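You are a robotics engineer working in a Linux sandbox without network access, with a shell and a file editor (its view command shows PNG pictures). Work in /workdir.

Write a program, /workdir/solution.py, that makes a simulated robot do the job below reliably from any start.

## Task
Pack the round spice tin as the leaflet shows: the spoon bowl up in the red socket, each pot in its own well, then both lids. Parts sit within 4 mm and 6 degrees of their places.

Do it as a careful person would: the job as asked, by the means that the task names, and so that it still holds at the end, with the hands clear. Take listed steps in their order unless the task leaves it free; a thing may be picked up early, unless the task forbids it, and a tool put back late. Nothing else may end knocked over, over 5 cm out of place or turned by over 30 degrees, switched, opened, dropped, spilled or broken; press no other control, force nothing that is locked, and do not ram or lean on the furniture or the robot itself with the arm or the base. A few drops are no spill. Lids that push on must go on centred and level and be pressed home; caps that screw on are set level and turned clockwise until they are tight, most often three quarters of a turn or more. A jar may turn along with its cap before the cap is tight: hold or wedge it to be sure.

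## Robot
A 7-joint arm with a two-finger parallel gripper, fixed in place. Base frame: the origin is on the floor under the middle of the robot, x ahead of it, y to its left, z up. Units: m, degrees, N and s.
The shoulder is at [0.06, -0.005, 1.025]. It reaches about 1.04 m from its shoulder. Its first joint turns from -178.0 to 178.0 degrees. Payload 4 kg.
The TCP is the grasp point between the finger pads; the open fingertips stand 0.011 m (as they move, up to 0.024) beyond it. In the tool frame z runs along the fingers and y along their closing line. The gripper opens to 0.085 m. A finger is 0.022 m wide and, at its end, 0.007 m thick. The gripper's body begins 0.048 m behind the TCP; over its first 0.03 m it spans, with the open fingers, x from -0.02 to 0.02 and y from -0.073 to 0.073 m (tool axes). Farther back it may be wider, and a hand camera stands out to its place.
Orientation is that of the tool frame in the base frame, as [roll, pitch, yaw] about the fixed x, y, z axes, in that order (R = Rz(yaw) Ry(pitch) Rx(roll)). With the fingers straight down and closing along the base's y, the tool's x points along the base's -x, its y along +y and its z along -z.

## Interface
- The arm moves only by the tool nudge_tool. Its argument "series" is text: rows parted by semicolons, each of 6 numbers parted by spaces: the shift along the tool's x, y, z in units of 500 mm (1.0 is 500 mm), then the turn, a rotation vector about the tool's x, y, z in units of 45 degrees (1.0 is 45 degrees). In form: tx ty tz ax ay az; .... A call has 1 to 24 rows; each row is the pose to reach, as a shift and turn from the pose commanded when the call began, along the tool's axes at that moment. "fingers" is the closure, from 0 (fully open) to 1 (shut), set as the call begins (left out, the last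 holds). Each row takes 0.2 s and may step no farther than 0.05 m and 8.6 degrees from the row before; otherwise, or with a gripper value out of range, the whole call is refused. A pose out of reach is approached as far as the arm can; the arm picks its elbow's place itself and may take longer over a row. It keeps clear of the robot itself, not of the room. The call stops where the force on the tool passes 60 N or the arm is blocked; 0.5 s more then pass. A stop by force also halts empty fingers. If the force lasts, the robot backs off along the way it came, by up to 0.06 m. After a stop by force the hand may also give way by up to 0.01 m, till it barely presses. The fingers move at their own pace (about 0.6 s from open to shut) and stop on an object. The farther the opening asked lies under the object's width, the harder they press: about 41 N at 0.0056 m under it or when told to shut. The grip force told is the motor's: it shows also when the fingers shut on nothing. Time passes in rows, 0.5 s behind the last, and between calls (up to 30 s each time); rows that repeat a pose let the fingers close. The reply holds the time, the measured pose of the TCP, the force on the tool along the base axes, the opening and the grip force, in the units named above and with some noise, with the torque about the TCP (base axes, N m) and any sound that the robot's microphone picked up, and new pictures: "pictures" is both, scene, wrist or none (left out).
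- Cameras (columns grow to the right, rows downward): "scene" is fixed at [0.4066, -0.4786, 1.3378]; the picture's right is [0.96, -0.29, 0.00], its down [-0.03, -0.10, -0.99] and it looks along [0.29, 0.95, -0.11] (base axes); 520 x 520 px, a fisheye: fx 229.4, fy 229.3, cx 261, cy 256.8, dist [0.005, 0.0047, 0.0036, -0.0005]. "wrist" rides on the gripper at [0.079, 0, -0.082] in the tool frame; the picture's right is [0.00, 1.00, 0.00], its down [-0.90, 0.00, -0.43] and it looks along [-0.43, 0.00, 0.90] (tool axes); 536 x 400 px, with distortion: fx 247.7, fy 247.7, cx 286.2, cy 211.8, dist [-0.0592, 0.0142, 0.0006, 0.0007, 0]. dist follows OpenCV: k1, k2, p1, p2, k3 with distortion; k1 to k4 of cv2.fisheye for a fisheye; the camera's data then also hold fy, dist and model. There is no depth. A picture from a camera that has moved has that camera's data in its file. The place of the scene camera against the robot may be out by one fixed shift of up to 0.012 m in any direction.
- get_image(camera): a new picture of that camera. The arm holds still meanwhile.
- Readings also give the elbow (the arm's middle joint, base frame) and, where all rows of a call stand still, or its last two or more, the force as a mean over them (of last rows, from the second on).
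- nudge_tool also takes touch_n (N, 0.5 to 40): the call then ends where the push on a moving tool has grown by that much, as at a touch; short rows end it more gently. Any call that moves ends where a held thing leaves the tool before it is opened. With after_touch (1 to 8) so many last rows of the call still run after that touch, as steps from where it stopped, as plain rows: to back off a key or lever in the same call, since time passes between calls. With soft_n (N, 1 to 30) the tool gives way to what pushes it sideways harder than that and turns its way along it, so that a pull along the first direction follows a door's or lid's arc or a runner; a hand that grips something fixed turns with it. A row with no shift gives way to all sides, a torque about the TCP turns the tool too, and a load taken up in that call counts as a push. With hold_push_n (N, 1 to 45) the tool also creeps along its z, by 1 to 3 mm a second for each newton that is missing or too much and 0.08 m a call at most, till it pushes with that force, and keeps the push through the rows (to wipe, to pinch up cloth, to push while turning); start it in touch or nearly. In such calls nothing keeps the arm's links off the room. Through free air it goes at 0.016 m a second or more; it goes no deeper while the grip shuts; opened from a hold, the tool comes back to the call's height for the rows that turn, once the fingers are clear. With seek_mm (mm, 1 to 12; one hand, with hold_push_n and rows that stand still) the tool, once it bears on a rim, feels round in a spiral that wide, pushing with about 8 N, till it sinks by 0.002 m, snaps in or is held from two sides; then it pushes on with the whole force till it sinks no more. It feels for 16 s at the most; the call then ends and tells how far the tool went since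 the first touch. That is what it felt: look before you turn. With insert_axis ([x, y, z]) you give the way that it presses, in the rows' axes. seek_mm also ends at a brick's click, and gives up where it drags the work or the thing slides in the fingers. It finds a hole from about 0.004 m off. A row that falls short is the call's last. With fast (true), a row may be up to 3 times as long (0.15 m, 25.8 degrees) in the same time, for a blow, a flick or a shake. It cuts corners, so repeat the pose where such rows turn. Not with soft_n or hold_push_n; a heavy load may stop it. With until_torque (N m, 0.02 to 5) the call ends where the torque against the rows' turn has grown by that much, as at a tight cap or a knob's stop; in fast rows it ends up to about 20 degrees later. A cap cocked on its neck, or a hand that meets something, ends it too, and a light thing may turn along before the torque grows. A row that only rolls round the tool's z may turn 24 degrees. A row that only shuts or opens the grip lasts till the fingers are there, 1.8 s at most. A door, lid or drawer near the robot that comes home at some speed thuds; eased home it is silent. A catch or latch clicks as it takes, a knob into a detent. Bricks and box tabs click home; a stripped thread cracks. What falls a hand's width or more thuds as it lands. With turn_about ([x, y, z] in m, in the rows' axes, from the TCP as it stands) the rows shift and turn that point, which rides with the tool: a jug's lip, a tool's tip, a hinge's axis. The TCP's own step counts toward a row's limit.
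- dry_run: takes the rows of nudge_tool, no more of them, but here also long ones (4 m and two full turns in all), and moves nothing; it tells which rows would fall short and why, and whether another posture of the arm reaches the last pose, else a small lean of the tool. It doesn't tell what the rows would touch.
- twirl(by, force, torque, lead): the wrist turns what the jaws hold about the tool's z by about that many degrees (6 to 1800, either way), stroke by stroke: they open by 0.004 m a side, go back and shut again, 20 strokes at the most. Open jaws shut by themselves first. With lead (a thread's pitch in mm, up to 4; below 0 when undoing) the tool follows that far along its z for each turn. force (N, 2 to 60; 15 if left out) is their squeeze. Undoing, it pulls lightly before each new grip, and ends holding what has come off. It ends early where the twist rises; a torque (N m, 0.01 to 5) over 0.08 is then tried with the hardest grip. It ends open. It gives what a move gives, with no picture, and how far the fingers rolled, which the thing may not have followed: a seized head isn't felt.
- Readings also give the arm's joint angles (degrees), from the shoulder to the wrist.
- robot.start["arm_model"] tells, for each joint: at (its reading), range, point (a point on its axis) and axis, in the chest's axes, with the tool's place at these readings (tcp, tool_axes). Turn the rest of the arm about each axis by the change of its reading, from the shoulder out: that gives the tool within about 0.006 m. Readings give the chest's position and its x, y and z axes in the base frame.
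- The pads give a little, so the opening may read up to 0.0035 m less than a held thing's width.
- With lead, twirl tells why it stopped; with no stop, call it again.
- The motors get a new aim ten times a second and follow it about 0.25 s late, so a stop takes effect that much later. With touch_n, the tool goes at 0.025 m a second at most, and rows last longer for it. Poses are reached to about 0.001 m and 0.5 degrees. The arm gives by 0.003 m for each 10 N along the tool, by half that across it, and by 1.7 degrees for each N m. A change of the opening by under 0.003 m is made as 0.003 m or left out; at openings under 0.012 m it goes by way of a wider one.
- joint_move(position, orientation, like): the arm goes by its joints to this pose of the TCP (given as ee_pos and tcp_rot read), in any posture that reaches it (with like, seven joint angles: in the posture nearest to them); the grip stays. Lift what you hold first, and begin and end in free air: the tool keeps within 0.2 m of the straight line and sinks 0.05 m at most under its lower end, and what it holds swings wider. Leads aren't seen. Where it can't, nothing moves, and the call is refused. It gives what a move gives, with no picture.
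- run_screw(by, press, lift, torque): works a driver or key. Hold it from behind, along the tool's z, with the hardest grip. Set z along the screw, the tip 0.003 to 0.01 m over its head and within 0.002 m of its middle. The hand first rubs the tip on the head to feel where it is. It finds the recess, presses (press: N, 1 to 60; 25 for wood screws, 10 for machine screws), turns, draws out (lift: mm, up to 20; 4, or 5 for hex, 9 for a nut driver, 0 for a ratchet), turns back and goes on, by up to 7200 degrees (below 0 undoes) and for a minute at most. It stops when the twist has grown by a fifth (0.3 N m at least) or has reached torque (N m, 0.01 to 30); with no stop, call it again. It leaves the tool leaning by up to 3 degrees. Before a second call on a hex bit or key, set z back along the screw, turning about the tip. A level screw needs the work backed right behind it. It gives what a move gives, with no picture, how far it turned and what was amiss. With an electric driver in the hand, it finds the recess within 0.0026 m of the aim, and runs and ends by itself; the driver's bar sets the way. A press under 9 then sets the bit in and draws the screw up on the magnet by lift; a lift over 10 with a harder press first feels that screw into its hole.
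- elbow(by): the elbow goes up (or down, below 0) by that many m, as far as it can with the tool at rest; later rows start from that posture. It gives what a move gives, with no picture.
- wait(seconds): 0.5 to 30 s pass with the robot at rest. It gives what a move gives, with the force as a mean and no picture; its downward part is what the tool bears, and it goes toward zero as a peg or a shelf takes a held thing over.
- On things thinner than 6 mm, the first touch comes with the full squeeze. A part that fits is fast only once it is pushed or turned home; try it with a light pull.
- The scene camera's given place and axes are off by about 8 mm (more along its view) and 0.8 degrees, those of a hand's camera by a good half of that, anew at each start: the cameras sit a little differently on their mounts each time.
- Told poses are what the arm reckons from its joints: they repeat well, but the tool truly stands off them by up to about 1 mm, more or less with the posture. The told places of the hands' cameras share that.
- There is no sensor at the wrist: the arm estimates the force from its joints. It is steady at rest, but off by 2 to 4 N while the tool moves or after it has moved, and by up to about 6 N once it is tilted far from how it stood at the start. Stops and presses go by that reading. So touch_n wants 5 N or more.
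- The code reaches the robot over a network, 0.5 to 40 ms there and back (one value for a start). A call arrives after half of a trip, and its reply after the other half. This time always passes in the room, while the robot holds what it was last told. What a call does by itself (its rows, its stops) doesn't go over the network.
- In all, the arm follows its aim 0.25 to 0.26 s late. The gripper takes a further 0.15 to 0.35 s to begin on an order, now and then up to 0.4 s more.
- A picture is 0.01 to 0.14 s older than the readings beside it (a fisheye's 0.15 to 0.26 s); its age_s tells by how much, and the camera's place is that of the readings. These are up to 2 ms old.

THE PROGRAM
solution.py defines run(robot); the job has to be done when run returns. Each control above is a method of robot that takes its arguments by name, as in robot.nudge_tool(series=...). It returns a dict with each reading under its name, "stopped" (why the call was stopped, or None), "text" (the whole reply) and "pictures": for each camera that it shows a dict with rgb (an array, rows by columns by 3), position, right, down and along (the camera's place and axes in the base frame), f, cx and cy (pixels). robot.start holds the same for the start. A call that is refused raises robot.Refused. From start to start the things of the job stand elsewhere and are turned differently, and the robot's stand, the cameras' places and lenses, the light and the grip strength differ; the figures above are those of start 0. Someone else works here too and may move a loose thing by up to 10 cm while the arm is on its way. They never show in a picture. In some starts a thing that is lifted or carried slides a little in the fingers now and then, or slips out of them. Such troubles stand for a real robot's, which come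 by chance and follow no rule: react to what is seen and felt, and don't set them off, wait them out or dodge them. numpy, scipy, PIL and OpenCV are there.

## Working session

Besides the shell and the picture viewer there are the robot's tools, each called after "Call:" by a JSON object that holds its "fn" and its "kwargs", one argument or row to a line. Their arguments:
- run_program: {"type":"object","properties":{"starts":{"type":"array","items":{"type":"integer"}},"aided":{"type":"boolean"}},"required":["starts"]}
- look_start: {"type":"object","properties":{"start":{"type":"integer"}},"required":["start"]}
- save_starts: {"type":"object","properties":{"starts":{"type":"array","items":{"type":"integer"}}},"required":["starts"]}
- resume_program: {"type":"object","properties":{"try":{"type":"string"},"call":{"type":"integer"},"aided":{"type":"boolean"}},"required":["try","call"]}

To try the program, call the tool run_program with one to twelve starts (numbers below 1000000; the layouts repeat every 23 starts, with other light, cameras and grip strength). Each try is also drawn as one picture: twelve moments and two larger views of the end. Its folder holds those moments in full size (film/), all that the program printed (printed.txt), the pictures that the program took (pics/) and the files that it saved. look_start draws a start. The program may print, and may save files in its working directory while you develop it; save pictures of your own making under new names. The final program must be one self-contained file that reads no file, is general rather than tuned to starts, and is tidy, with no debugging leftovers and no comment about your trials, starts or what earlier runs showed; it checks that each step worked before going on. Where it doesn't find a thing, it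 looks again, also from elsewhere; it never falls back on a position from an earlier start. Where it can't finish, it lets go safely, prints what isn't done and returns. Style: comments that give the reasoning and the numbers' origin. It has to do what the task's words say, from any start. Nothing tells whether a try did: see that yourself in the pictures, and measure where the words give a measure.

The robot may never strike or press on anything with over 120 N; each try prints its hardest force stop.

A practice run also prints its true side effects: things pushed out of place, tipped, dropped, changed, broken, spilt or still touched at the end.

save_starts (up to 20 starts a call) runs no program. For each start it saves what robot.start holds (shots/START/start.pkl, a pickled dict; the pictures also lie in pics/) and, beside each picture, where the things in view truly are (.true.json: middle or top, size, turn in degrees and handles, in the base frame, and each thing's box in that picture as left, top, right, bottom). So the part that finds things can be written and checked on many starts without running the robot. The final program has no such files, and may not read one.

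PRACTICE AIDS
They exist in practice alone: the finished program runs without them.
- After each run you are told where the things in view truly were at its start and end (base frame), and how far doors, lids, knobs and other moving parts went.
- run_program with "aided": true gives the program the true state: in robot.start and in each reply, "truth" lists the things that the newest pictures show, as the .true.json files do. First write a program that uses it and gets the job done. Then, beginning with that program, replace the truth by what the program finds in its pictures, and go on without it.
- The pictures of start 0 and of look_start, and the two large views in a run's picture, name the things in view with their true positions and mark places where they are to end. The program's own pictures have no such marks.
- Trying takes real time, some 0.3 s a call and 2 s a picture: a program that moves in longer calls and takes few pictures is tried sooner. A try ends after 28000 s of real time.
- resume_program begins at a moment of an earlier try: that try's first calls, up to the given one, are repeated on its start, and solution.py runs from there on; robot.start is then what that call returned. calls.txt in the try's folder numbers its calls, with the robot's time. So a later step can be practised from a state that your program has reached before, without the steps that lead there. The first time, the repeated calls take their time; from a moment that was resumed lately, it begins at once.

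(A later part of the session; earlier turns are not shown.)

```bash
cd /workdir && cat src/c_things.py src/d_scene.py
```

```text
# -------------------------------------------------------------------------------------- the things

BOARD_HEIGHT = 0.789        # a first guess only: the height of the tin's rim settles it
BOARD_THICKNESS = 0.009
WORK_AREA = (0.38, -0.55), (0.92, 0.85)      # the part of the table that the arm can serve

# The leaflet's steps in order, and each pot's well: its angle from the red socket, anticlockwise
# from above (None: the middle one).
WELLS = {'red': 150, 'yellow': -150, 'white': None, 'brown': 90, 'green': -90, 'orange': 30, 'black': -30}
STEPS = ['spoon', *WELLS, 'clear lid', 'steel lid']

# As `colour` gives them.
COLOURS = {'red': (0.37, 0.03, 0.2), 'yellow': (0.11, 0.26, 0.55), 'white': (-0.01, 0.0, 1.1),
           'brown': (0.10, 0.08, 0.1), 'green': (-0.10, 0.18, 0.35), 'orange': (0.28, 0.15, 0.45),
           'black': (0.0, -0.02, -0.3), 'rest': (0.08, 0.11, 0.35), 'spoon': (0.10, 0.27, -0.1)}

# The tin's frame: the origin in the middle of its rim, x toward the socket.
TIN_HEIGHT = 0.0857
TIN_FLOOR = 0.004 - TIN_HEIGHT
SOCKET_MOUTH = np.array([0.078, 0.0, 0.029 - TIN_HEIGHT])
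RIM = [ring(0.0928, 0, count=64), ring(0.096, 0, count=64)]
# The spoon's handle has this play each way in the socket. Its bowl weighs it outward, so it stands
# upright only against the socket's outer side.
SPOON_PLAY = 0.0014
SPOON_SPOT = np.array([SOCKET_MOUTH[0] + SPOON_PLAY, 0.0, 0.0])


def well(name):
    return np.zeros(3) if WELLS[name] is None else 0.061 * unit(WELLS[name])


def tin_inside(packed):
    """The edges that tell how the tin is turned: its empty wells and the lids of the packed pots."""
    return [ring(0.0248, TIN_FLOOR + POT.foot, 0.0058, 32, well(name)) if name in packed
            else ring(0.030, TIN_FLOOR + 0.0105, 0, 32, well(name)) for name in WELLS if WELLS[name] is not None]


def spoon_bowl(eye):
    """A flat ellipsoid beside the handle's axis. Its outline is that of a ball, stretched."""
    middle, size = np.array([-0.0015, 0, 0]), np.array([0.0015, 0.008, 0.011])
    sight = (eye - middle) / size
    across = np.cross(UP, sight) / level(sight)
    upward = np.cross(sight, across) / np.linalg.norm(sight)
    c, s, _ = unit(np.arange(-60.0, 241, 12.5)).T[:, :, None]       # the handle joins below
    ways = size * (c * upward - s * across)
    return middle + size * (c * across + s * upward), ways / np.linalg.norm(ways, axis=1, keepdims=True)


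def spoon_handle(length, count):
    """The handle's flanks down to `length` under the bowl's middle; it widens from 4.4 to 6.6 mm."""
    depth = np.linspace(0.013, length, count)

    def piece(eye):
        across = np.cross(UP, eye) / level(eye)
        half = np.hypot(np.interp(depth, (0.012, 0.047), (0.0022, 0.0033)) * across[1], 0.0017 * across[0])
        middle, flank = np.outer(-depth, UP), np.outer(half, across)
        return np.r_[middle + flank, middle - flank], np.tile(UP, (2 * count, 1))
    return piece


# outline: what shows of it as it stands; held: what shows of it in the hand; foot: how far its
# origin lies over its underside; knob: how far over its origin the knob begins; width: the knob's;
# radius: its own; seat: its origin's height over the tin's rim when in place; entry: how far over
# that it begins to go in; slack: how far short of its seat it may be let go, to drop in by itself.
Kind = namedtuple('Kind', 'outline held foot knob width radius seat entry slack')

POT_TOP = [ring(0.0248, 0, 0.0058), ring(0.0072, 0.016, 0.016, 16)]         # origin: middle of its lid
POT = Kind(POT_TOP, POT_TOP + [ring(0.0245, -0.0345)], foot=0.0383, knob=0.0, width=0.0148, radius=0.0255,
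           seat=TIN_FLOOR + 0.0383, entry=0.012, slack=0.005)
CLEAR_TOP = [ring(0.0922, 0, 0.002, 64), ring(0.008, 0.013, 0, 24)]
CLEAR_LID = Kind(CLEAR_TOP, CLEAR_TOP, foot=0.002, knob=0.001, width=0.016, radius=0.092,
                 seat=0.066 - TIN_HEIGHT, entry=0.022, slack=0.004)
STEEL_TOP = [ring(0.097, 0, 0.002, 64), ring(0.0875, 0, 0, 32), ring(0.012, 0.0235, 0.019, 24)]
STEEL_LID = Kind(STEEL_TOP, STEEL_TOP, foot=0.0105, knob=0.0055, width=0.0237, radius=0.097,
                 seat=0.0885 - TIN_HEIGHT, entry=0.008, slack=0.006)
# The spoon's origin is the middle of its bowl, with x toward the back of the bowl. It has no
# knob, so it is held by the bowl's edges.
SPOON = Kind([spoon_bowl, spoon_handle(0.025, 8)],
             [spoon_bowl, spoon_handle(0.045, 14), line((0.0012, -0.002, -0.047), (0.0012, 0.002, -0.047), 10)],
             foot=0.047, knob=-0.006, width=0.016, radius=0.009, seat=TIN_FLOOR + 0.047, entry=0.025, slack=0.004)
KINDS = {'spoon': SPOON, **{name: POT for name in WELLS}, 'clear lid': CLEAR_LID, 'steel lid': STEEL_LID}

# A pot or the spoon that has fallen over lies with its x up. The likely heights of its origin over
# the board, each with its tilt: a pot may lie anyhow on the board or the wells, and in the tin on other
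# pots too; the spoon may lie flat, lean or lie on something, or stick in its rest's hole.
FALLEN = 25     # a thing that stands leans by half of that at most
POT_FALLS, TIN_FALLS = ([(middle + 0.019 * np.cos(np.radians(tilt)), tilt) for tilt in range(30, 140, 15)]
                        for middle in (0.028, 0.06))
SPOON_FALLS = [(0.005, 90), (0.005, 120), (0.025, 65), (0.028, 90), (0.05, 35)]
HANDLE_WIDTH = 0.006
BODY_MIDDLE, BODY_WIDTH = np.array([0, 0, -0.019]), 0.0496
LYING_POT = [cylinder(0.0248, -0.0383, 0, 0.0023, 14), seam(0.0253, -0.0065), cylinder(0.0074, 0, 0.016, 0.001, 6)]

# The spoon's rest is a 40 mm square block, 22 mm high; the spoon's tip stands 4 mm over its foot.
REST_HEIGHT = 0.022
REST = [line(0.02 * unit(a) + 0.018 * unit(a + 90), 0.02 * unit(a) - 0.018 * unit(a + 90), 12)
        for a in (0.0, 90.0, 180.0, 270.0)]

# The leaflet is an A3 sheet that leans back by 29 degrees; the origin is the middle of its foot.
LEAFLET_HALF = 0.211
LEAFLET_SLOPE = turn('y', 29) @ UP
LEAFLET = [line((0, -0.2, 0), (0, 0.2, 0), 16)] + [
    line((0, y, 0) + 0.01 * LEAFLET_SLOPE, (0, y, 0) + 0.2 * LEAFLET_SLOPE, 16) for y in (-LEAFLET_HALF, LEAFLET_HALF)]

FACE = np.concatenate([r * unit(np.arange(0.0, 360, 15)) for r in (0.012, 0.016, 0.019)])   # beside a knob
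BOWL = np.array([(-0.0015, y, z) for y in np.linspace(-0.004, 0.004, 5) for z in np.linspace(-0.006, 0.006, 7)])


def colour_miss(measured, name):
    """How far a colour lies from the named thing's, in units of the scatter between pictures.

    Glare and shade pale a colour by up to 40 % but leave its hue.
    """
    hue, bright = np.array(COLOURS[name][:2]), COLOURS[name][2]
    strength = np.clip(measured[:2] @ hue / (hue @ hue), 0.6, 1.25)
    return float(np.hypot(np.linalg.norm(measured[:2] - strength * hue) / 0.02, (measured[2] - bright) / 0.3))


def tips_past(point, depth, width, axes):
    """The tool with those axes whose fingertips, shut on that width, reach `depth` past the point."""
    return Pose(point - (fingertip(width) - depth) * axes[:, 2], axes)


def grip_pose(kind, side, lean, depth=0.012):
    """The tool that holds a thing, in the thing's frame."""
    axes, sin, cos = attitude(side, lean), abs(np.sin(np.radians(lean))), np.cos(np.radians(lean))
    if kind is SPOON:
        # Off the pads' middle, which keeps the knuckles from the tin's wall; and over most of the bowl.
        return tips_past(0.0065 * axes[:, 0], 0.009, kind.width, axes)
    # The knob passes between the pads, and the fingers stay 2 mm off the lid under it.
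    middle = (kind.knob + 0.002 + 0.011 * sin + max(depth * cos, -kind.radius * cos)) * UP
    return tips_past(middle, depth, kind.width, axes)


def fallen_spoon_grips(tilt):
    """Ways to take the spoon by its handle, each with its width and a cost: it needs a second grip.

    The higher a part of the handle lies, the freer it is.
    """
    for side, lean, down in itertools.product((0, 180), (75, 90, 105), (0.024, 0.034, 0.044)):
        grip = tips_past(-down * UP, 0.004, HANDLE_WIDTH, attitude(side, lean if side else -lean))
        yield grip, HANDLE_WIDTH, 600 + 2 * abs(lean - 90) + 5000 * down * np.cos(np.radians(tilt))


def fallen_pot_grips(tilt):
    """Ways to take a pot by its body, or by its knob unless that points down; each with its width and a cost.

    It is the easier to stand up, the more the hand comes from the knob's side.
    """
    for slant, roll, depth in itertools.product(range(-45, 31, 15), (0, 25, -25), (0.01, 0.004)):
        lean = tilt + slant
        cost = (abs(slant) + abs(roll)) / 3 + max(lean - 60, 0) - 1000 * depth
        if lean < 110:
            for middle in (BODY_MIDDLE, BODY_MIDDLE - 0.012 * UP):
                yield tips_past(middle, depth, BODY_WIDTH, attitude(180 + roll, lean)), BODY_WIDTH, cost
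            if tilt < 100:
                yield grip_pose(POT, 180 + roll, lean, depth), POT.width, cost + 5


def square(centre, half):
    return centre[:2] - half, centre[:2] + half


def best_of(found):
    """The (pose, support) pair with the most support."""
    return max(found, key=lambda pair: pair[1], default=(None, 0))


def cheapest(plans):
    """The (tool pose, cost) pair with the least cost."""
    return min(plans, key=lambda plan: plan[1])


class Scene:
    """Where things are, as last seen, and which hand poses that allows."""

    def __init__(self):
        self.board = BOARD_HEIGHT
        self.tin = self.leaflet = self.rest = None
        self.poses = {}         # the spoon, pots and lids, wherever they are
        self.homes = {}         # where each stood before the hand touched it; only these may have fallen
        self.packed = []
        self.chance = np.random.default_rng(0)

    # ------------------------------------------------------------------------------- finding things

    def find_tin(self, views, area):
        """Searches for the rim; the tin's turn stays as it was."""
        pose, score = best_of(fit(views, RIM, pose, (0.002, 0.002, 0.003))
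                              for pose in scan(views, RIM, self.board + TIN_HEIGHT, area, 2))
        if score < 0.4:
            return False
        self.tin = Pose(pose.at, self.tin.axes if self.tin else np.eye(3))
        return True

    def follow_tin(self, view, height=0.001):
        """Refines the tin's place; False if it is no longer there."""
        pose, score = fit([view], RIM, self.tin, (0.001, 0.001, height), blurs=(1, 1, 0, 0, 0, 0))
        if score < 0.45 or level(pose.at - self.tin.at) > 0.004:
            return False
        self.tin = pose.at_height(self.tin.at[2])
        return True

    def orient_tin(self, view):
        """The wells give the tin's turn but for sixths of a circle; the red socket settles those."""
        inside = tin_inside(self.packed)
        turns = np.outer(np.arange(-30, 30, 1.5), (0, 0, 0, 0, 0, 1))
        tin = self.tin @ upright((0, 0, 0), turns[np.argmax(support([view], inside, self.tin, turns, 1)), 5])
        if not self.homes:      # later on the socket may be hidden, and the turn is known
            sixths = [tin @ upright((0, 0, 0), 60 * k) for k in range(6)]
            red = np.array([colour([view], pose(SOCKET_MOUTH + 0.3 * FACE))[0] for pose in sixths])
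            red[red > 1] = 0        # hidden
            if red.max() < np.sort(red)[-2] + 0.05:
                return False
            tin = sixths[np.argmax(red)]
        turned, score = fit([view], inside, tin, 0.0005, (0, 0, 1), blurs=(1, 0, 0, 0, 0))
        self.tin = Pose(self.tin.at, turned.axes)
        return score > 0.2

    def find_leaflet(self, views):
        """It stands behind the tin, along the board; the hand has to keep off it."""
        foot = upright((0, 0, self.board - BOARD_THICKNESS))
        places = np.array([(x, y, 0, 0, 0, 0) for x in np.arange(0.6, 0.95, 0.005)
                           for y in np.arange(-0.4, 0.8, 0.007)])
        scores = np.concatenate([support(views, LEAFLET, foot, part, 2) for part in np.array_split(places, 8)])
        foot = foot.shifted(places[np.argmax(scores), :3])
        self.leaflet = fit(views, LEAFLET, foot, (0.003, 0.003, 0), (0, 0, 1))[0]

    def stands(self, pose, foot, raised=0.008):
        """Whether a thing with its origin there is on the table, the board or something that much higher."""
        return -BOARD_THICKNESS - 0.006 < pose.at[2] - foot - self.board < raised

    def inside(self, pose):
        return level(pose.at - self.tin.at) < 0.096

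    def candidates(self, views, name, area, count):
        """Standing things of that kind, with their support. Once handled, it may be askew or on the tin."""
        kind, handled = KINDS[name], name in self.homes
        heights = [self.board + kind.foot - (BOARD_THICKNESS / 2 if kind is POT else 0)]
        heights += [self.tin.at[2] + kind.seat + over for over in (0, kind.entry) if handled]
        found = [fit(views, kind.outline, pose, (0.002, 0.002, 0.004), (3 * handled, 3 * handled, 0))
                 for z in heights for pose in scan(views, kind.outline[:1], z, area, count)]
        return sorted(((pose, score) for pose, score in found
                       if score > 0.27 and self.stands(pose, kind.foot, 0.1 if handled else 0.008)),
                      key=lambda pair: -pair[1])

    def find_pots(self, views, name, area):
        """Gives each colour to one of the pots in sight, so that all fit best."""
        found = [(pose, score) for pose, score in self.candidates(views, name, area, 14)
                 if not self.inside(pose) or support(views, POT_TOP[1:], pose)[0] > 0.35]    # wells have no knob
        found = [f for k, f in enumerate(found) if all(level(f[0].at - g[0].at) > 0.03 for g in found[:k])]
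        shades = [colour(views, pose(FACE)) for pose, _ in found]
        # In units of the colours' scatter, a poor outline costs up to 3 and leaving a colour out 4.5.
        doubts = [10 * max(0.57 - score, 0) for _, score in found]
        cost = [[colour_miss(shade, pot) + doubt for shade, doubt in zip(shades, doubts)] + [4.5] * len(WELLS)
                for pot in WELLS]
        return {pot: found[k][0] for pot, k in zip(WELLS, linear_sum_assignment(cost)[1]) if k < len(found)}

    def find_lid(self, views, name, area):
        """Plates and saucers are round too, so the knob has to show as well."""
        pose, score = best_of((pose, score + support(views, KINDS[name].outline[-1:], pose)[0])
                              for pose, score in self.candidates(views, name, area, 3))
        return {name: pose} if score > 0.75 else {}

    def find_spoon(self, views, name, area):
        """From above the spoon is a mere sliver, so it is looked for in its wooden rest."""
        turns = [turn('z', angle) for angle in range(-40, 50, 10)]
        found = [fit(views, REST, pose, 0.002, (0, 0, 4))
                 for pose in scan(views, REST, self.board + REST_HEIGHT, area, 4, turns)]
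        rest, score = best_of((pose, score) for pose, score in found if self.stands(pose, REST_HEIGHT)
                              and colour_miss(colour(views, pose(0.85 * FACE)), 'rest') < 2.5)
        if score < 0.4:
            return {}
        self.rest, pose = rest, rest.at_height(self.board + 0.004 + SPOON.foot)
        if name in self.homes:      # at first it is square to the rest; if it slid back in, it may have turned
            hole = upright((0, 0, -0.038))
            pose, score = best_of(fit(views, SPOON.outline, pose @ Pose(hole.at, turn('yz', angles)) @ hole.inverse(),
                                      (0.0007, 0.0007, 0), (3, 5, 10), hole.at[2])
                                  for angles in itertools.product((-9, 9), range(-90, 90, 30)))
        return {name: pose} if score >= 0.4 else {}

    def past_tin(self, views, pose):
        """The views without those parts in which the tin's wall may hide a thing at that pose."""
        rim = self.tin(0.0928 * unit(np.arange(0.0, 360, 15)))
        return [view.variant(seen=view.covered(rim) if self.inside(pose)
                             else ~view.covered(np.r_[rim, rim - TIN_HEIGHT * UP])) for view in views]

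    def find_fallen(self, views, name, area):
        """A lying thing looks different from each side, so the area is searched in tiles of 9 cm."""
        outline, farthest = (SPOON.held, 0.33) if name == 'spoon' else (LYING_POT, 0.6)
        edges, guesses = [view.brass() if name == 'spoon' else view for view in views], []
        tiles = (np.arange(low + 0.04, high, 0.09) for low, high in zip(*area))
        for (view, edged), x, y in itertools.product(zip(views, edges), *tiles):
            over_tin = level((x, y) - self.tin.at[:2]) < 0.12
            for height, tilt in SPOON_FALLS if name == 'spoon' else POT_FALLS + TIN_FALLS * int(over_tin):
                tile = np.array([x, y, self.board + height])
                eye = view.camera.at - tile
                if level(tile - SHOULDER) > 0.85 or np.linalg.norm(eye) > farthest or level(eye) > 0.8 * eye[2]:
                    continue        # out of reach, too small to tell, or seen at too flat an angle
                turns = [turn('zyz', (180, tilt, side)) for side in range(0, 360, 10)]
                guesses += [along_sight(self.past_tin(edges, pose), outline, pose, view.camera.at)
                            for pose in scan([edged], outline, tile[2], square(tile, 0.045), 4, turns, eye)
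                            if self.plausible([view], name, pose, 6)]
        guesses.sort(key=lambda pair: -pair[1])
        found = [fit(self.past_tin(edges, pose), outline, pose, 0.0015, (4, 4, 0), -0.02) for pose, _ in guesses[:20]]
        pose, score = best_of((pose, score) for pose, score in found if self.plausible(views, name, pose, 3))
        return {name: pose} if score > 0.3 else {}

    def plausible(self, views, name, pose, miss):
        """A fallen thing has to show its colour, a pot on its lid's edge; and it is none of the standing pots."""
        def coloured(eye):
            return BOWL if name == 'spoon' else 0.025 * unit(bearing(eye) + np.arange(-50.0, 51, 4)) - 0.003 * UP

        return (any(colour_miss(colour([view], pose(coloured(pose.inverse()(view.camera.at)))), name) < miss
                    for view in views)
                and all(np.linalg.norm(pose(BODY_MIDDLE) - place(BODY_MIDDLE)) > 0.025
                        for other, place in self.others(name).items() if other in WELLS))

    def find(self, views, name, area):
        """Searches the area for that thing; notes it and any other pots that turn up."""
        kind = KINDS[name]
        finder = self.find_pots if kind is POT else self.find_spoon if kind is SPOON else self.find_lid
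        found = finder(views, name, area)
        if name in self.homes and name not in found and 'lid' not in name:
            found.update(self.find_fallen(views, name, area))
        self.poses.update({other: pose for other, pose in found.items() if other not in self.packed})
        return name in found

    def confirm(self, views, name):
        """Refines a thing's pose from close by; False if the newest view doesn't show it there."""
        kind, known, handled = KINDS[name], self.poses[name], name in self.homes
        outline, least = kind.outline, 0.35
        if known.tilt > FALLEN:
            outline, least = kind.held if kind is SPOON else LYING_POT, 0.2
            views = self.past_tin([view.brass() if kind is SPOON else view for view in views], known)
            pose, _ = fit(views, outline, known, 0.0015, (3, 4, 0), -0.02)
        elif kind is SPOON:
            pose, _ = fit(views, outline, known, (0.0015, 0.0015, 0), (2 * handled,) * 3)
        else:
            pose, _ = fit(views, outline, known, (0.001, 0.001, 0.002), (handled, handled, 0))
        if support(views[-1:], outline, pose)[0] < least or level(pose.at - known.at) > 0.005:
            return False
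        self.poses[name] = pose
        return True

    def goal(self, name):
        """The thing's place in the tin; the spoon's hollow faces the wall, as on the leaflet."""
        at = SPOON_SPOT if name == 'spoon' else well(name) if name in WELLS else np.zeros(3)
        return self.tin @ upright(at + KINDS[name].seat * UP, 180)

    def others(self, name):
        """The poses of the other parts."""
        poses = {**self.poses, **{other: self.goal(other) for other in self.packed}}
        return {other: pose for other, pose in poses.items() if other != name}

    def seated(self, view, name):
        """Whether the view shows a pot or lid in its place. One picture tells height and tilt only for a lid.

        An empty well is as round as a pot, so the knob has to show: it scores over 0.2, a well under.
        """
        goal, outline, is_lid = self.goal(name), KINDS[name].outline, name not in WELLS
        knob = outline[-1:]
        pose, score = fit([view], outline + 2 * knob, goal, (0.0015, 0.0015, 0.002 * is_lid), (is_lid, is_lid, 0))
        return (score > 0.25 and support([view], knob, pose)[0] > 0.2
                and np.linalg.norm(pose.at - goal.at) < 0.0035 and pose.tilt < 3)

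    # ------------------------------------------------------------------------------ choosing poses

    def off_leaflet(self, points):
        q = self.leaflet.inverse()(points)
        front = q @ np.cross(LEAFLET_SLOPE, (0, 1, 0))
        return np.hypot(np.maximum(front, 0), np.maximum(np.abs(q[:, 1]) - LEAFLET_HALF, 0)).min()

    def room(self, tool, hand, name):
        """How far the hand's points stay from everything but the named thing."""
        points = tool(hand)

        def off(centre, inner, outer, top):
            r = level(points - centre)
            return np.hypot(np.maximum(np.maximum(inner - r, r - outer), 0), np.maximum(points[:, 2] - top, 0)).min()

        rim = self.tin.at
        if self.inside(tool):       # there is a ledge, 22 mm down, for the clear lid
            gaps = [off(rim, 0.0928, 0.13, rim[2]), off(rim, 0.089, 0.13, rim[2] - 0.022),
                    off(self.tin(SOCKET_MOUTH), 0, 0.007, rim[2] + SOCKET_MOUTH[2])]
        else:
            gaps = [off(rim, 0, 0.096, rim[2])]
        for other, (at, _) in self.others(name).items():
            kind = KINDS[other]
            gaps += [off(at, 0, kind.radius, at[2] + kind.knob), off(at, 0, kind.width / 2, at[2] + kind.knob + 0.018)]
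        if self.rest:
            q = self.rest.inverse()(points)
            gaps.append(np.linalg.norm(np.maximum(np.c_[np.abs(q[:, :2]) - 0.02, q[:, 2]], 0), axis=1).min())
        ground = points[hand[:, 2] < -0.03, 2].min(initial=np.inf) - self.board      # the fingertips may touch it
        return min(*gaps, ground, self.off_leaflet(points))

    def aloft(self, tool, name=None, grip=None):
        """That pose raised until the hand and what it holds pass well over the tin's rim."""
        hanging = tool.at[2] - tool(hand_points(0.02))[:, 2].min()
        if name:
            hanging = max(hanging, tool.at[2] - (tool @ grip.inverse()).at[2] + KINDS[name].foot)
        return tool.at_height(max(tool.at[2], self.tin.at[2] + hanging + 0.022))

    def strain(self, tool, hand, name, grip, least):
        """A cost for working in that pose, which rises as room or reach get tight."""
        if abs(twist(tool)) > 170 or not reachable(tool):
            return np.inf
        high = self.aloft(tool, name, grip)
        room, drawn_in = self.room(tool, hand, name), level(nearest(high, reachable).at - high.at)
        if room < least or drawn_in > 0.025:
            return np.inf
        return 2000 * max(0.008 - room, 0) + 1500 * drawn_in + abs(twist(tool)) / 15

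    def plan_placing(self, name, grip, goal, sides=range(0, 360, 15), least=0.0001, gap=0.0):
        """The cheapest tool pose that puts the held thing at the goal, and its cost."""
        hand = hand_points(max(KINDS[name].width, gap) + RELEASE)
        if name == 'spoon':
            # Pushed onto the socket's floor it would swivel, so it is let go over it, as high as the
            # knuckles need. The socket is 25 mm deep and guides it from there.
            # The hand fits in one way only, even if the spoon has turned in it.
            for drop in np.arange(0.0015, 0.014, 0.001):
                tool = goal @ upright(drop * UP, -90 * round(heading(grip) / 90)) @ grip
                cost = self.strain(tool, hand, name, grip, least) + 8000 * drop
                if cost < np.inf:
                    break
            return tool, cost
        tools = [goal @ upright((0, 0, 0), side - heading(goal @ grip)) @ grip for side in sides]    # it is round
        return cheapest((tool, self.strain(tool, hand, name, grip, least)) for tool in tools)

    def plan_setting_down(self, name, grip, gap):
        """The cheapest tool pose that sets the held thing down where it or one like it stood, and its cost."""
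        spots, shorts = [self.homes[name]], [0]
        if name in WELLS:
            # The table ends 11 cm short of the line of the lids and the middle pots; a pot keeps well off that edge.
            edge = np.median([pose.at[0] for pose in {**self.poses, **self.homes}.values()]) - 0.11
            spots = [upright(np.maximum(home.at, (edge + 0.04, -np.inf, 0)))
                     for other, home in self.homes.items() if other in WELLS]
            # Taken lying, it may be let go tilted, as it tips over only past 48 degrees; or be laid down
            # again, where there is room for a better grip.
            shorts = [0, 10, 20, 30, 90]
        foot, plans = upright(-KINDS[name].foot * UP), []
        for spot, short in itertools.product(spots, shorts):
            tilted = foot @ Pose(np.zeros(3), spin(-short * grip.axes[:, 1])) @ foot.inverse() @ grip
            tool, cost = self.plan_placing(name, tilted, spot, least=0.004, gap=gap)
            plans.append((tool, cost + 3 * short + abs(leaning(tool))))
        return cheapest(plans)

    def grips(self, name):
        """Ways to hold a thing, each with the width that it has there and what that costs later on."""
        kind, pose = KINDS[name], self.poses[name]
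        if pose.tilt > FALLEN:
            for grip, width, cost in (fallen_spoon_grips if kind is SPOON else fallen_pot_grips)(pose.tilt):
                yield grip, width, cost + self.chance.uniform(0, 30)       # so that a second attempt differs
            if kind is POT or pose.at[2] < self.board + 0.016:      # the fingers would ride over a bowl on the ground
                return
        # A thing stays upright only if the hand leans the same at both ends, and far places need a lean.
        ahead = azimuth(pose.at) - bearing(pose.axes[:, 0])
        for lean in range(-20, 50, 5):
            # Only a leaning camera sees the tin past the steel lid's edge.
            cost = abs(lean - (25 if kind is STEEL_LID else 0)) + 10 * (lean < 0)
            cost += self.plan_placing(name, grip_pose(kind, 0, lean), self.goal(name), least=0.0007)[1]
            for side in (0, 180) if kind is SPOON else ahead + np.arange(0, 360, 15):
                yield grip_pose(kind, side, lean), kind.width, cost + 100 * (kind is SPOON and side == 180)

    def plan_grasp(self, name):
        """The grip, width and opening that suit both the thing's present place and its goal, if there are any."""
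        best = np.inf, None, None, None
        for grip, width, later in sorted(self.grips(name), key=lambda way: way[2]):
            for spare in (0.022, 0.012, RELEASE) if later < best[0] else ():
                cost = self.strain(self.poses[name] @ grip, hand_points(width + spare), name, grip, 0.0005)
                cost += later + 800 * (0.022 - spare)
                if cost < best[0]:
                    best = cost, grip, width, width + spare
        return best[1:]
```

```bash
cd /workdir && cat src/e_arm.py
```

```text
# ------------------------------------------------------------------------------------------ moving

class Arm:
    """Moves to poses in the base frame. Every move starts from the measured pose and is checked."""

    def __init__(self, robot):
        self.robot, self.reply = robot, robot.start
        self.holding = False

    @property
    def tool(self):
        return tool_pose(self.reply)

    @property
    def gap(self):
        return self.reply['finger_gap']

    def unfold(self, tool):
        """Takes the elbow-up posture with a straight wrist, which `reachable` and `twist` assume."""
        angles = Rotation.from_matrix(tool.axes).as_euler('xyz', degrees=True)
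        self.reply = self.robot.joint_move(position=tool.at.tolist(), orientation=angles.tolist(),
                                           like=[float(azimuth(tool.at)), 20, 0, 80, 0, 55, 0])

    def send(self, poses, gap=None, **options):
        steps = [self.tool.inverse() @ pose for pose in poses]
        series = ';'.join(' '.join('%.5f' % v for v in (*step.at / 0.5, *rotvec(step.axes) / 45)) for step in steps)
        if gap is not None:
            options['fingers'] = float(np.clip(1 - gap / OPEN, 0, 1))
        self.reply = self.robot.nudge_tool(series=series, **options)
        if self.holding and (self.gap < EMPTY or 'left the tool' in (self.reply['stopped'] or '')):
            self.holding = False
            raise Trouble('it slipped out of the fingers')

    def path(self, goal, step, allowed=lambda tool: True):
        """Poses along the straightest allowed way; the hand turns the way round that its last joint can."""
        start = self.tool
        first, last = (azimuth(pose.at) + twist(pose) for pose in (start, goal))
        leaning = turn('z', -first) @ start.axes
        change = rotvec(turn('z', -last) @ goal.axes @ leaning.T)
        angle = np.hypot(np.linalg.norm(change), last - first)
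        count = int(max(np.linalg.norm(goal.at - start.at) / step, angle / 8)) + 1      # a row: 50 mm, 8.6 degrees
        while count < 120:
            poses = [nearest(Pose(start.at + t * (goal.at - start.at),
                                  turn('z', first + t * (last - first)) @ spin(t * change) @ leaning), allowed)
                     for t in np.arange(1, count + 1) / count]
            steps = [a.inverse() @ b for a, b in zip([start] + poses, poses)]
            if all(np.linalg.norm(s.at) < 0.048 and np.linalg.norm(rotvec(s.axes)) < 8.4 for s in steps):
                return poses
            count += 1 + count // 4
        raise Trouble('there is no way there')

    def move(self, goal, step=0.04, allowed=lambda tool: True, gap=None, picture=False):
        """A move through free air. A picture needs the arm at rest, so the last pose is repeated."""
        for _ in range(5):      # long ways take several calls, and a pressed arm first springs back
            poses = self.path(goal, step, allowed)
            if len(poses) > 22:
                self.send(poses[:22], gap)
            else:
                self.send(poses + poses[-1:] * (2 if picture else 1), gap, pictures='wrist' if picture else 'none')
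            if self.reply['stopped']:
                raise Trouble('the arm was stopped: %s' % self.reply['stopped'])
            off = self.tool.inverse() @ poses[-1]
            if len(poses) <= 22 and np.linalg.norm(off.at) < 0.003 and np.linalg.norm(rotvec(off.axes)) < 1.5:
                return
        raise Trouble('the arm did not get there')

    def feel(self, goal, force=7):
        """Goes toward the pose until it touches. The force reading errs by up to 4 N while moving."""
        poses = self.path(goal, max(0.003, np.linalg.norm(goal.at - self.tool.at) / 22))
        self.send(poses[:24], touch_n=force)
        return bool(self.reply['stopped'])

    def press(self):
        """Push fits take up to 45 N. The arm gives about 1 mm a newton, which is taken back afterwards."""
        if not self.feel(self.tool.shifted(-0.045 * UP), 40):
            self.send([self.tool.shifted(0.045 * UP)] * 2)

    def wipe(self, way):
        """From a touch, builds up a light push and keeps it on along the way."""
        self.send([self.tool] * 6 + self.path(self.tool.shifted(way), 0.004), hold_push_n=8)

    def fingers(self, gap):
        """They take up to 0.75 s to begin and 0.6 s to move."""
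        self.holding = False
        self.send([self.tool] * 5, gap)

    def grip(self, width):
        self.fingers(0.0)
        if not EMPTY < self.gap < width + 0.003:
            raise Trouble('the fingers closed to %.1f mm, not on its %.0f mm' % (1000 * self.gap, 1000 * width))
        self.holding = True
```

```bash
cd /workdir && cat src/f_job.py
```

```text
# ----------------------------------------------------------------------------------------- the job

# Looks over the table, 0.36 m above it, with the camera straight down; and from elsewhere.
SURVEYS = [[Pose(np.array([x, y, z]), attitude(0, lean)) for y in ys] for x, z, lean, ys in (
    (0.52, 1.14, 24, (-0.15, 0.12, 0.42)), (0.54, 1.07, 22, (0.47, 0.26, 0.02, -0.24)))]


def aim(point, distance, side, lean, high=12):
    """The tool pose whose camera has the point that many degrees over its axis, clear of the fingers."""
    axes = attitude(side, lean)
    return Pose(point - axes @ (distance * turn('y', high - CAMERA_TILT) @ UP + CAMERA), axes)


class Job:
    def __init__(self, robot):
        self.arm, self.scene = Arm(robot), Scene()
        self.mount, self.white = upright((0, 0, 0)), None
        self.held = self.grip = None        # the thing in the hand, and the tool's pose in its frame
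        self.prepared = False

    # ----------------------------------------------------------------------------------- travelling

    def load_points(self, tool):
        return (tool @ self.grip.inverse())(trace(KINDS[self.held].held, UP + unit(0))[0])

    def allowed(self, tool):
        """For poses on the way: within reach, and with hand and load off the leaflet."""
        points = tool(hand_points(self.arm.gap))
        if self.held:
            points = np.r_[points, self.load_points(tool)]
        return reachable(tool) and (not self.scene.leaflet or self.scene.off_leaflet(points) > 0.015)

    def aloft(self, tool):
        return self.scene.aloft(tool, self.held, self.grip) if self.scene.tin else tool

    def lift(self):
        high = self.aloft(self.arm.tool)
        if high.at[2] > self.arm.tool.at[2] + 0.005:
            self.arm.move(high, step=0.02, allowed=reachable)

    def travel(self, tool, **options):
        """Straight up first, then across to over that pose. A hand that leans far swings round righted."""
        self.lift()
        for end in (self.arm.tool, tool):
            if abs(leaning(end)) > 47:
                self.arm.move(self.aloft(Pose(end.at, attitude(heading(end), 0))), allowed=self.allowed)
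        self.arm.move(self.aloft(tool), allowed=self.allowed, **options)

    # -------------------------------------------------------------------------------------- looking

    def view(self):
        view = View(self.arm.reply, self.mount, self.white)
        self.white = view.white
        return view

    def look_from(self, tool):
        self.travel(tool, gap=None if self.held else OPEN, picture=True)
        return self.view()

    def look_down(self, point, side=0):
        """From 0.24 m straight above the point; a held thing keeps the hand's lean."""
        side += azimuth(point)
        if not self.held:
            return self.look_from(aim(point, 0.24, side, CAMERA_TILT - 12))
        axes = turn('z', side - heading(self.arm.tool)) @ self.arm.tool.axes
        return self.without_load(self.look_from(Pose(point + 0.28 * UP - axes @ CAMERA - 0.03 * unit(side), axes)))

    def without_load(self, view):
        if self.held in (None, 'clear lid'):
            return view
        return view.variant(seen=~view.covered(self.load_points(view.tool)))

    def prepare(self):
        """Calibrates the camera and finds everything."""
        scene = self.scene
        self.arm.unfold(SURVEYS[0][1])
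        # The mount shows only when the hand turns and leans, so it also circles the table's middle.
        circle = [aim(np.array([0.6, 0.12, scene.board]), 0.33, side, lean) for side, lean in
                  ((0, 30), (70, 30), (140, 0), (70, 0), (0, -5), (-70, 30), (-130, 0))]
        replies = []
        for tool in [SURVEYS[0][k] for k in (1, 0, 2)] + circle:
            self.look_from(tool)
            replies.append(self.arm.reply)
        self.mount, meetings = calibrate([View(reply, upright((0, 0, 0)), self.white) for reply in replies])
        if meetings < 100:
            raise Trouble('the hand camera could not be calibrated')
        advance = camera_advance([View(reply, self.mount, self.white) for reply in replies], self.arm.gap)
        self.mount = self.mount @ upright(advance * UP)
        views = [View(reply, self.mount, self.white) for reply in replies[:3]]
        scene.find_leaflet(views)
        scene.find_tin(views, WORK_AREA)
        self.locate_tin()
        scene.board = scene.tin.at[2] - TIN_HEIGHT
        for name in ('spoon', 'red', 'clear lid', 'steel lid'):
            scene.find(views, name, WORK_AREA)
        self.prepared = True

    def locate_tin(self, first_side=0):
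        """Measures the tin's place and turn from straight above it; gives that view."""
        scene = self.scene
        for attempt, side in enumerate((first_side, 0, 60, -60, 0, 90)):
            if scene.tin:
                was = scene.tin.at
                view = self.look_down(was - 0.07 * UP, side)
                if scene.find_tin([view], square(was, 0.13)):
                    if level(scene.tin.at - was) < 0.02 and scene.orient_tin(view):
                        return view
                    continue
            if not self.held:
                scene.find_tin([self.look_from(tool) for tool in SURVEYS[attempt % 2]], WORK_AREA)
        raise Trouble('the tin was not found')

    def locate(self, name):
        """Finds a thing where it was, else near there, else anywhere; gives views of it from above."""
        scene, handled, last = self.scene, name in self.scene.homes, self.scene.poses.get(name)
        for survey in SURVEYS + [None]:
            for _ in range(3):
                if name not in scene.poses:
                    break
                was = scene.poses.pop(name).at
                views = [self.look_down(was)]
                if handled:     # it may lie at any height and slope, which only slanting looks show
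                    lean = -25 if name == 'spoon' else -5
                    views += [self.look_from(aim(was, 0.2, azimuth(was) + side, lean, 8)) for side in (-135, 135)]
                if scene.find(views, name, square(was, 0.13)) and level(scene.poses[name].at - was) < 0.03:
                    return views
            if survey:
                scene.find([self.look_from(tool) for tool in survey], name, WORK_AREA)
        if last:        # the next attempt begins there again
            scene.poses[name] = last
        raise Trouble('it was not found')

    def follow_load(self, view):
        """Measures how the held thing sits in the fingers, in which it may have slid or turned."""
        kind, pose = KINDS[self.held], view.tool @ self.grip.inverse()
        if kind is SPOON:
            if self.arm.gap < kind.width / 2 and abs(self.grip.axes[1, 1]) > 0.7:     # it has turned onto its faces
                pose = pose @ upright((0, 0, 0), -90)
            across = 0.001 * np.abs(view.tool.axes[:, 1] @ pose.axes)
            pose, score = fit([view.brass()], kind.held, pose, across + 0.002 * UP, (4, 4, 0),
                              blurs=(2, 1, 1, 1, 0, 0, 0, 0))
        else:
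            # One picture shows depth and tilt less well than the grasp did, unless they have changed:
            # it can sink in the fingers, or swing about them, 10 mm up the knob.
            pose = pose @ upright((0, 0, 0), heading(view.tool) - bearing(pose.axes[:, 0]))
            still, score = fit([view], kind.held, pose, (0.001, 0.0005, 0), blurs=(1, 0, 0, 0, 0))
            slid, better = fit([view], kind.held, pose, (0.0007, 0.0007, 0.003), (2, 5, 0), kind.knob + 0.01)
            pose, score = (slid, better) if better > score + 0.05 else (still, score)
        if score > 0.28:
            self.grip = pose.inverse() @ view.tool
        return score > 0.28

    # --------------------------------------------------------------------------- picking and placing

    def pick(self, name):
        """Finds a thing and lifts it; gives the pose in which it was found."""
        scene = self.scene
        views = self.locate(name)
        grip, width, gap = scene.plan_grasp(name)
        if grip is None:
            if scene.poses[name].tilt > FALLEN:
                self.drag(name)
            raise Trouble('there was no room or reach for the hand')
        tool = scene.poses[name] @ grip
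        self.travel(scene.aloft(tool, name, grip), gap=gap)
        # A last look with the fingertips just over it: it may have been moved meanwhile.
        # By a fallen thing they may come to rest on whatever it lies on.
        over, short = (0.045, 0.009) if scene.poses[name].tilt > FALLEN else (0.032, 0.005)
        self.arm.move(tool.shifted(over * UP), step=0.025, picture=True)
        if not scene.confirm(views + [self.view()], name):
            raise Trouble('it was not where it had been seen')
        pose = scene.poses[name]
        scene.homes.setdefault(name, pose)
        tool = pose @ grip
        self.arm.move(tool.shifted((over - 0.008) * UP))
        self.arm.feel(tool, 10)
        if np.linalg.norm(self.arm.tool.at - tool.at) > short:
            raise Trouble('the fingers met something on the way down')
        self.arm.grip(width)
        held = self.arm.tool.inverse() @ scene.poses.pop(name)
        self.held, self.grip = name, Pose(held.at * (1, 0, 1), held.axes).inverse()     # the pads centre it
        self.lift()
        return pose

    def line_up(self, name):
        """Brings the held thing over its place, with both seen in one picture; gives the tool's goal."""
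        scene = self.scene
        for _ in range(4):
            tool, cost = scene.plan_placing(name, self.grip, scene.goal(name))
            if cost == np.inf:
                raise Trouble('there is no room or reach for the hand')
            short = 0.06 if name == 'steel lid' else 0       # it hides the tin, so look from short of it
            view = self.look_from(tool.shifted(-short * unit(heading(tool))))
            self.follow_load(view)
            if not scene.follow_tin(self.without_load(view), 0 if short else 0.001):
                self.locate_tin()
                continue
            tool, cost = scene.plan_placing(name, self.grip, scene.goal(name), [heading(tool)])
            if cost < np.inf:
                return tool
        raise Trouble('it could not be lined up')

    def place(self, name):
        scene, kind = self.scene, KINDS[name]

        def before_entry(tool, clear):
            return tool.at_height((scene.goal(name) @ self.grip).at[2] + kind.entry + clear)

        # If it catches on an edge it is lifted, lined up afresh, and tried a little to the side.
        for aside in ((0, 0), (0, 0), (0.0015, 0), (-0.0015, 0), (0, 0.0015), (0, -0.0015)):
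            tool = self.line_up(name)
            self.arm.move(self.aloft(tool), allowed=reachable)
            self.arm.feel(before_entry(tool, 0.007), 10)
            if self.arm.tool.at[2] > before_entry(tool, 0.015).at[2]:
                continue
            if kind is SPOON:       # its tip swings easily, and shows best just over the socket
                self.arm.move(self.arm.tool, picture=True)
                view = self.view()
                if not (self.follow_load(view) and scene.follow_tin(view)):
                    continue
                tool, cost = scene.plan_placing(name, self.grip, scene.goal(name))
                if cost == np.inf:
                    continue
            tool = tool.shifted(np.r_[aside, 0])
            self.arm.move(before_entry(tool, 0.005), step=0.01)
            self.arm.feel(tool if kind is SPOON else tool.shifted(-0.006 * UP))
            if self.arm.tool.at[2] < tool.at[2] + kind.slack:
                if kind is STEEL_LID:
                    self.arm.press()
                return self.let_go()
        raise Trouble('it would not go in')

    def let_go(self, spare=RELEASE):
        name = self.held
        self.scene.poses[name] = upright((self.arm.tool @ self.grip.inverse()).at)
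        self.held = self.grip = None
        self.arm.fingers(max(self.arm.gap, KINDS[name].width) + spare)
        self.lift()

    def put_down(self):
        """Sets the held thing down on a free spot; failing that, right below."""
        tool, cost = self.scene.plan_setting_down(self.held, self.grip, self.arm.gap)
        if cost < np.inf:
            self.travel(tool)
        else:
            tool = self.arm.tool
        self.arm.feel(tool.at_height(self.scene.board))
        self.let_go(2 * RELEASE)

    # ------------------------------------------------------------------------------ setting to rights

    def drag(self, name):
        """Draws a fallen thing 5 cm toward the most room, pressing on it with the shut fingers."""
        scene, pose, hand = self.scene, self.scene.poses[name], hand_points(0)
        # The far half of the bowl, where the fingers stay off a handle that slopes up; or the pot's top.
        spot = pose(0.008 * UP) if name == 'spoon' else pose(BODY_MIDDLE) + POT.radius * UP
        way = max(0.05 * unit(np.arange(0.0, 360, 15)),
                  key=lambda way: sum(scene.room(upright(spot + part * way), BOWL, name) for part in (0.3, 1)))
        tools = [tips_past(spot, 0, 0, attitude(side, lean)) for lean in (0, 15, -15) for side in range(0, 360, 20)]
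        tool, cost = cheapest((tool, abs(leaning(tool)) + sum(scene.strain(end, hand, name, pose.inverse() @ tool, 0.001)
                                                              for end in (tool, tool.shifted(way)))) for tool in tools)
        if cost < np.inf:
            self.travel(tool, gap=0)
            self.arm.move(tool.shifted(0.03 * UP), step=0.025)
            self.arm.feel(tool.at_height(scene.board))
            scene.poses[name] = pose.shifted(way / 2)
            self.arm.wipe(way)
            self.lift()

    def lay_spoon(self):
        """Lays a spoon that was taken by its handle on the steel lid's flat knob, with the bowl standing out.

        Up there a hand that leans by 75 degrees can take it by the bowl, as the socket needs. The
        spoon balances about 15 mm from the bowl's middle, which is put 9 mm beyond the knob's edge.
        """
        self.locate('steel lid')
        scene, hand, grips = self.scene, hand_points(0.028), (self.grip, grip_pose(SPOON, 0, -15))
        top = scene.poses['steel lid'].at + 0.025 * UP
        spots = [Pose(top + 0.021 * unit(side), turn('zyz', (180, 90, side))) for side in np.arange(0.0, 360, 10)]
        costs = np.array([scene.strain((spot @ grips[0]).shifted(0.008 * UP), hand, 'spoon', grips[0], 0.001)
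                          + scene.strain(spot @ grips[1], hand, 'spoon', grips[1], 0.001) for spot in spots])
        spot, cost = cheapest(zip(spots, np.roll(costs, 1) + np.roll(costs, -1)))      # it may turn as it is let go
        if cost == np.inf:
            raise Trouble('there is no room or reach for the hand')
        tool = spot @ self.grip
        self.travel(tool)
        self.arm.move(tool.shifted(0.015 * UP), step=0.025)
        self.arm.feel(tool.shifted(-0.008 * UP))
        self.let_go(0)

    def settle_spoon(self):
        """Whether the spoon stands in the socket. It can lean there by 9 degrees, and is then set upright."""
        scene = self.scene
        for tries_left in (3, 2, 1, 0):
            self.locate_tin()
            tool, cost = cheapest(scene.plan_placing('spoon', grip_pose(SPOON, 0, lean), scene.goal('spoon'))
                                  for lean in (-10, -5, 0))
            grip = scene.goal('spoon').inverse() @ tool
            view = self.look_from(tool)
            if not scene.follow_tin(view):
                continue
            goal = scene.goal('spoon')
            inward, centred = goal.axes[:, 0], goal.shifted(SPOON_PLAY * goal.axes[:, 0])
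            pose, score = best_of(fit([view.brass()], SPOON.outline, centred @ upright((0, 0, 0), yaw),
                                      (0.0012, 0.0012, 0), (4, 4, 10), -0.022) for yaw in (0, 45, 90, -45))
            if score < 0.33:
                return False
            # The socket's mouth lets the bowl stand 2 mm off; each degree of lean adds 0.4 mm.
            if level(pose.at - centred.at) < 0.0037:
                return True
            if tries_left and cost < np.inf:
                # Led inward and back out by its bowl, its handle is wiped upright on the socket's sides.
                off = (pose.at - goal.at) @ inward
                tool = (goal @ grip).shifted(max(off, 0) * inward)
                self.travel(tool, gap=SPOON.width + RELEASE)
                self.arm.move(tool.shifted(0.02 * UP), step=0.025)
                self.arm.feel(tool, 10)
                self.arm.grip(SPOON.width)
                for bowl in (2 * SPOON_PLAY, 0):
                    self.arm.move(tool.shifted((bowl - off) * inward + 0.0015 * UP), step=0.002)
                self.arm.fingers(SPOON.width + RELEASE)
        raise Trouble('it leans in the socket')

    def recover(self):
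        """Leaves the hand empty and high."""
        if self.held and self.arm.holding:
            return self.put_down()
        if self.held:       # it fell, so the search begins under the hand
            self.scene.poses[self.held] = upright(self.arm.tool.at).at_height(self.scene.homes[self.held].at[2])
        self.held = self.grip = None
        if self.arm.reply['finger_force'] > 1:
            self.arm.fingers(max(self.arm.gap, SPOON.width) + RELEASE)
        self.lift()

    # ---------------------------------------------------------------------------------------- steps

    def check(self, name):
        """Looks over a placed lid or all placed pots. What isn't seated, seen from two sides, is to be done again."""
        scene = self.scene
        doubts = [pot for pot in scene.packed if pot in WELLS] if name in WELLS else [name]
        for side in (0, 70):
            view = self.locate_tin(side) if name in WELLS else self.look_down(scene.tin.at - 0.07 * UP, side)
            if name == 'clear lid':
                scene.follow_tin(view)
            doubts = [thing for thing in doubts if not scene.seated(view, thing)]
            if not doubts:
                return
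        self.reopen(doubts)

    def reopen(self, names):
        for name in names:
            self.scene.packed.remove(name)
            self.scene.poses[name] = self.scene.goal(name)
        raise Trouble('not in place: ' + ', '.join(names))

    def pack(self, name):
        """One attempt at a step; for a thing that has fallen over, it may end with putting it to rights."""
        scene = self.scene
        if name == 'spoon' and name in scene.homes and self.settle_spoon():
            return scene.packed.append(name)
        if name == 'clear lid' and name not in scene.homes and not self.settle_spoon():      # before it is covered
            self.reopen(['spoon'])
        if self.pick(name).tilt > FALLEN:
            if name != 'spoon':
                return self.put_down()
            if abs(leaning(self.grip)) > 60:        # held by its handle
                return self.lay_spoon()
        self.place(name)
        if name == 'spoon' and not self.settle_spoon():
            raise Trouble('it is not in the socket')
        scene.packed.append(name)
        if name != 'spoon':
            self.check(name)

    def open_steps(self):
        return [name for name in STEPS if name not in self.scene.packed]


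def run(robot):
    job, attempts = Job(robot), Counter()

    def attempt(label, action, *arguments):
        try:
            action(*arguments)
        except (Trouble, robot.Refused) as trouble:
            print('%s: %s' % (label, trouble))
            return False
        return True

    while job.open_steps():
        step = job.open_steps()[0] if job.prepared else 'first look'
        attempts[step] += 1
        if attempts[step] > 10:
            break
        if not (attempt(step, job.pack, step) if job.prepared else attempt(step, job.prepare)):
            any(attempt('letting go', job.recover) for _ in range(3))
    attempt('withdrawing', job.travel, SURVEYS[0][1])
    print('Not done: %s.' % ', '.join(job.open_steps()) if job.open_steps() else 'The tin is packed and closed.')
```

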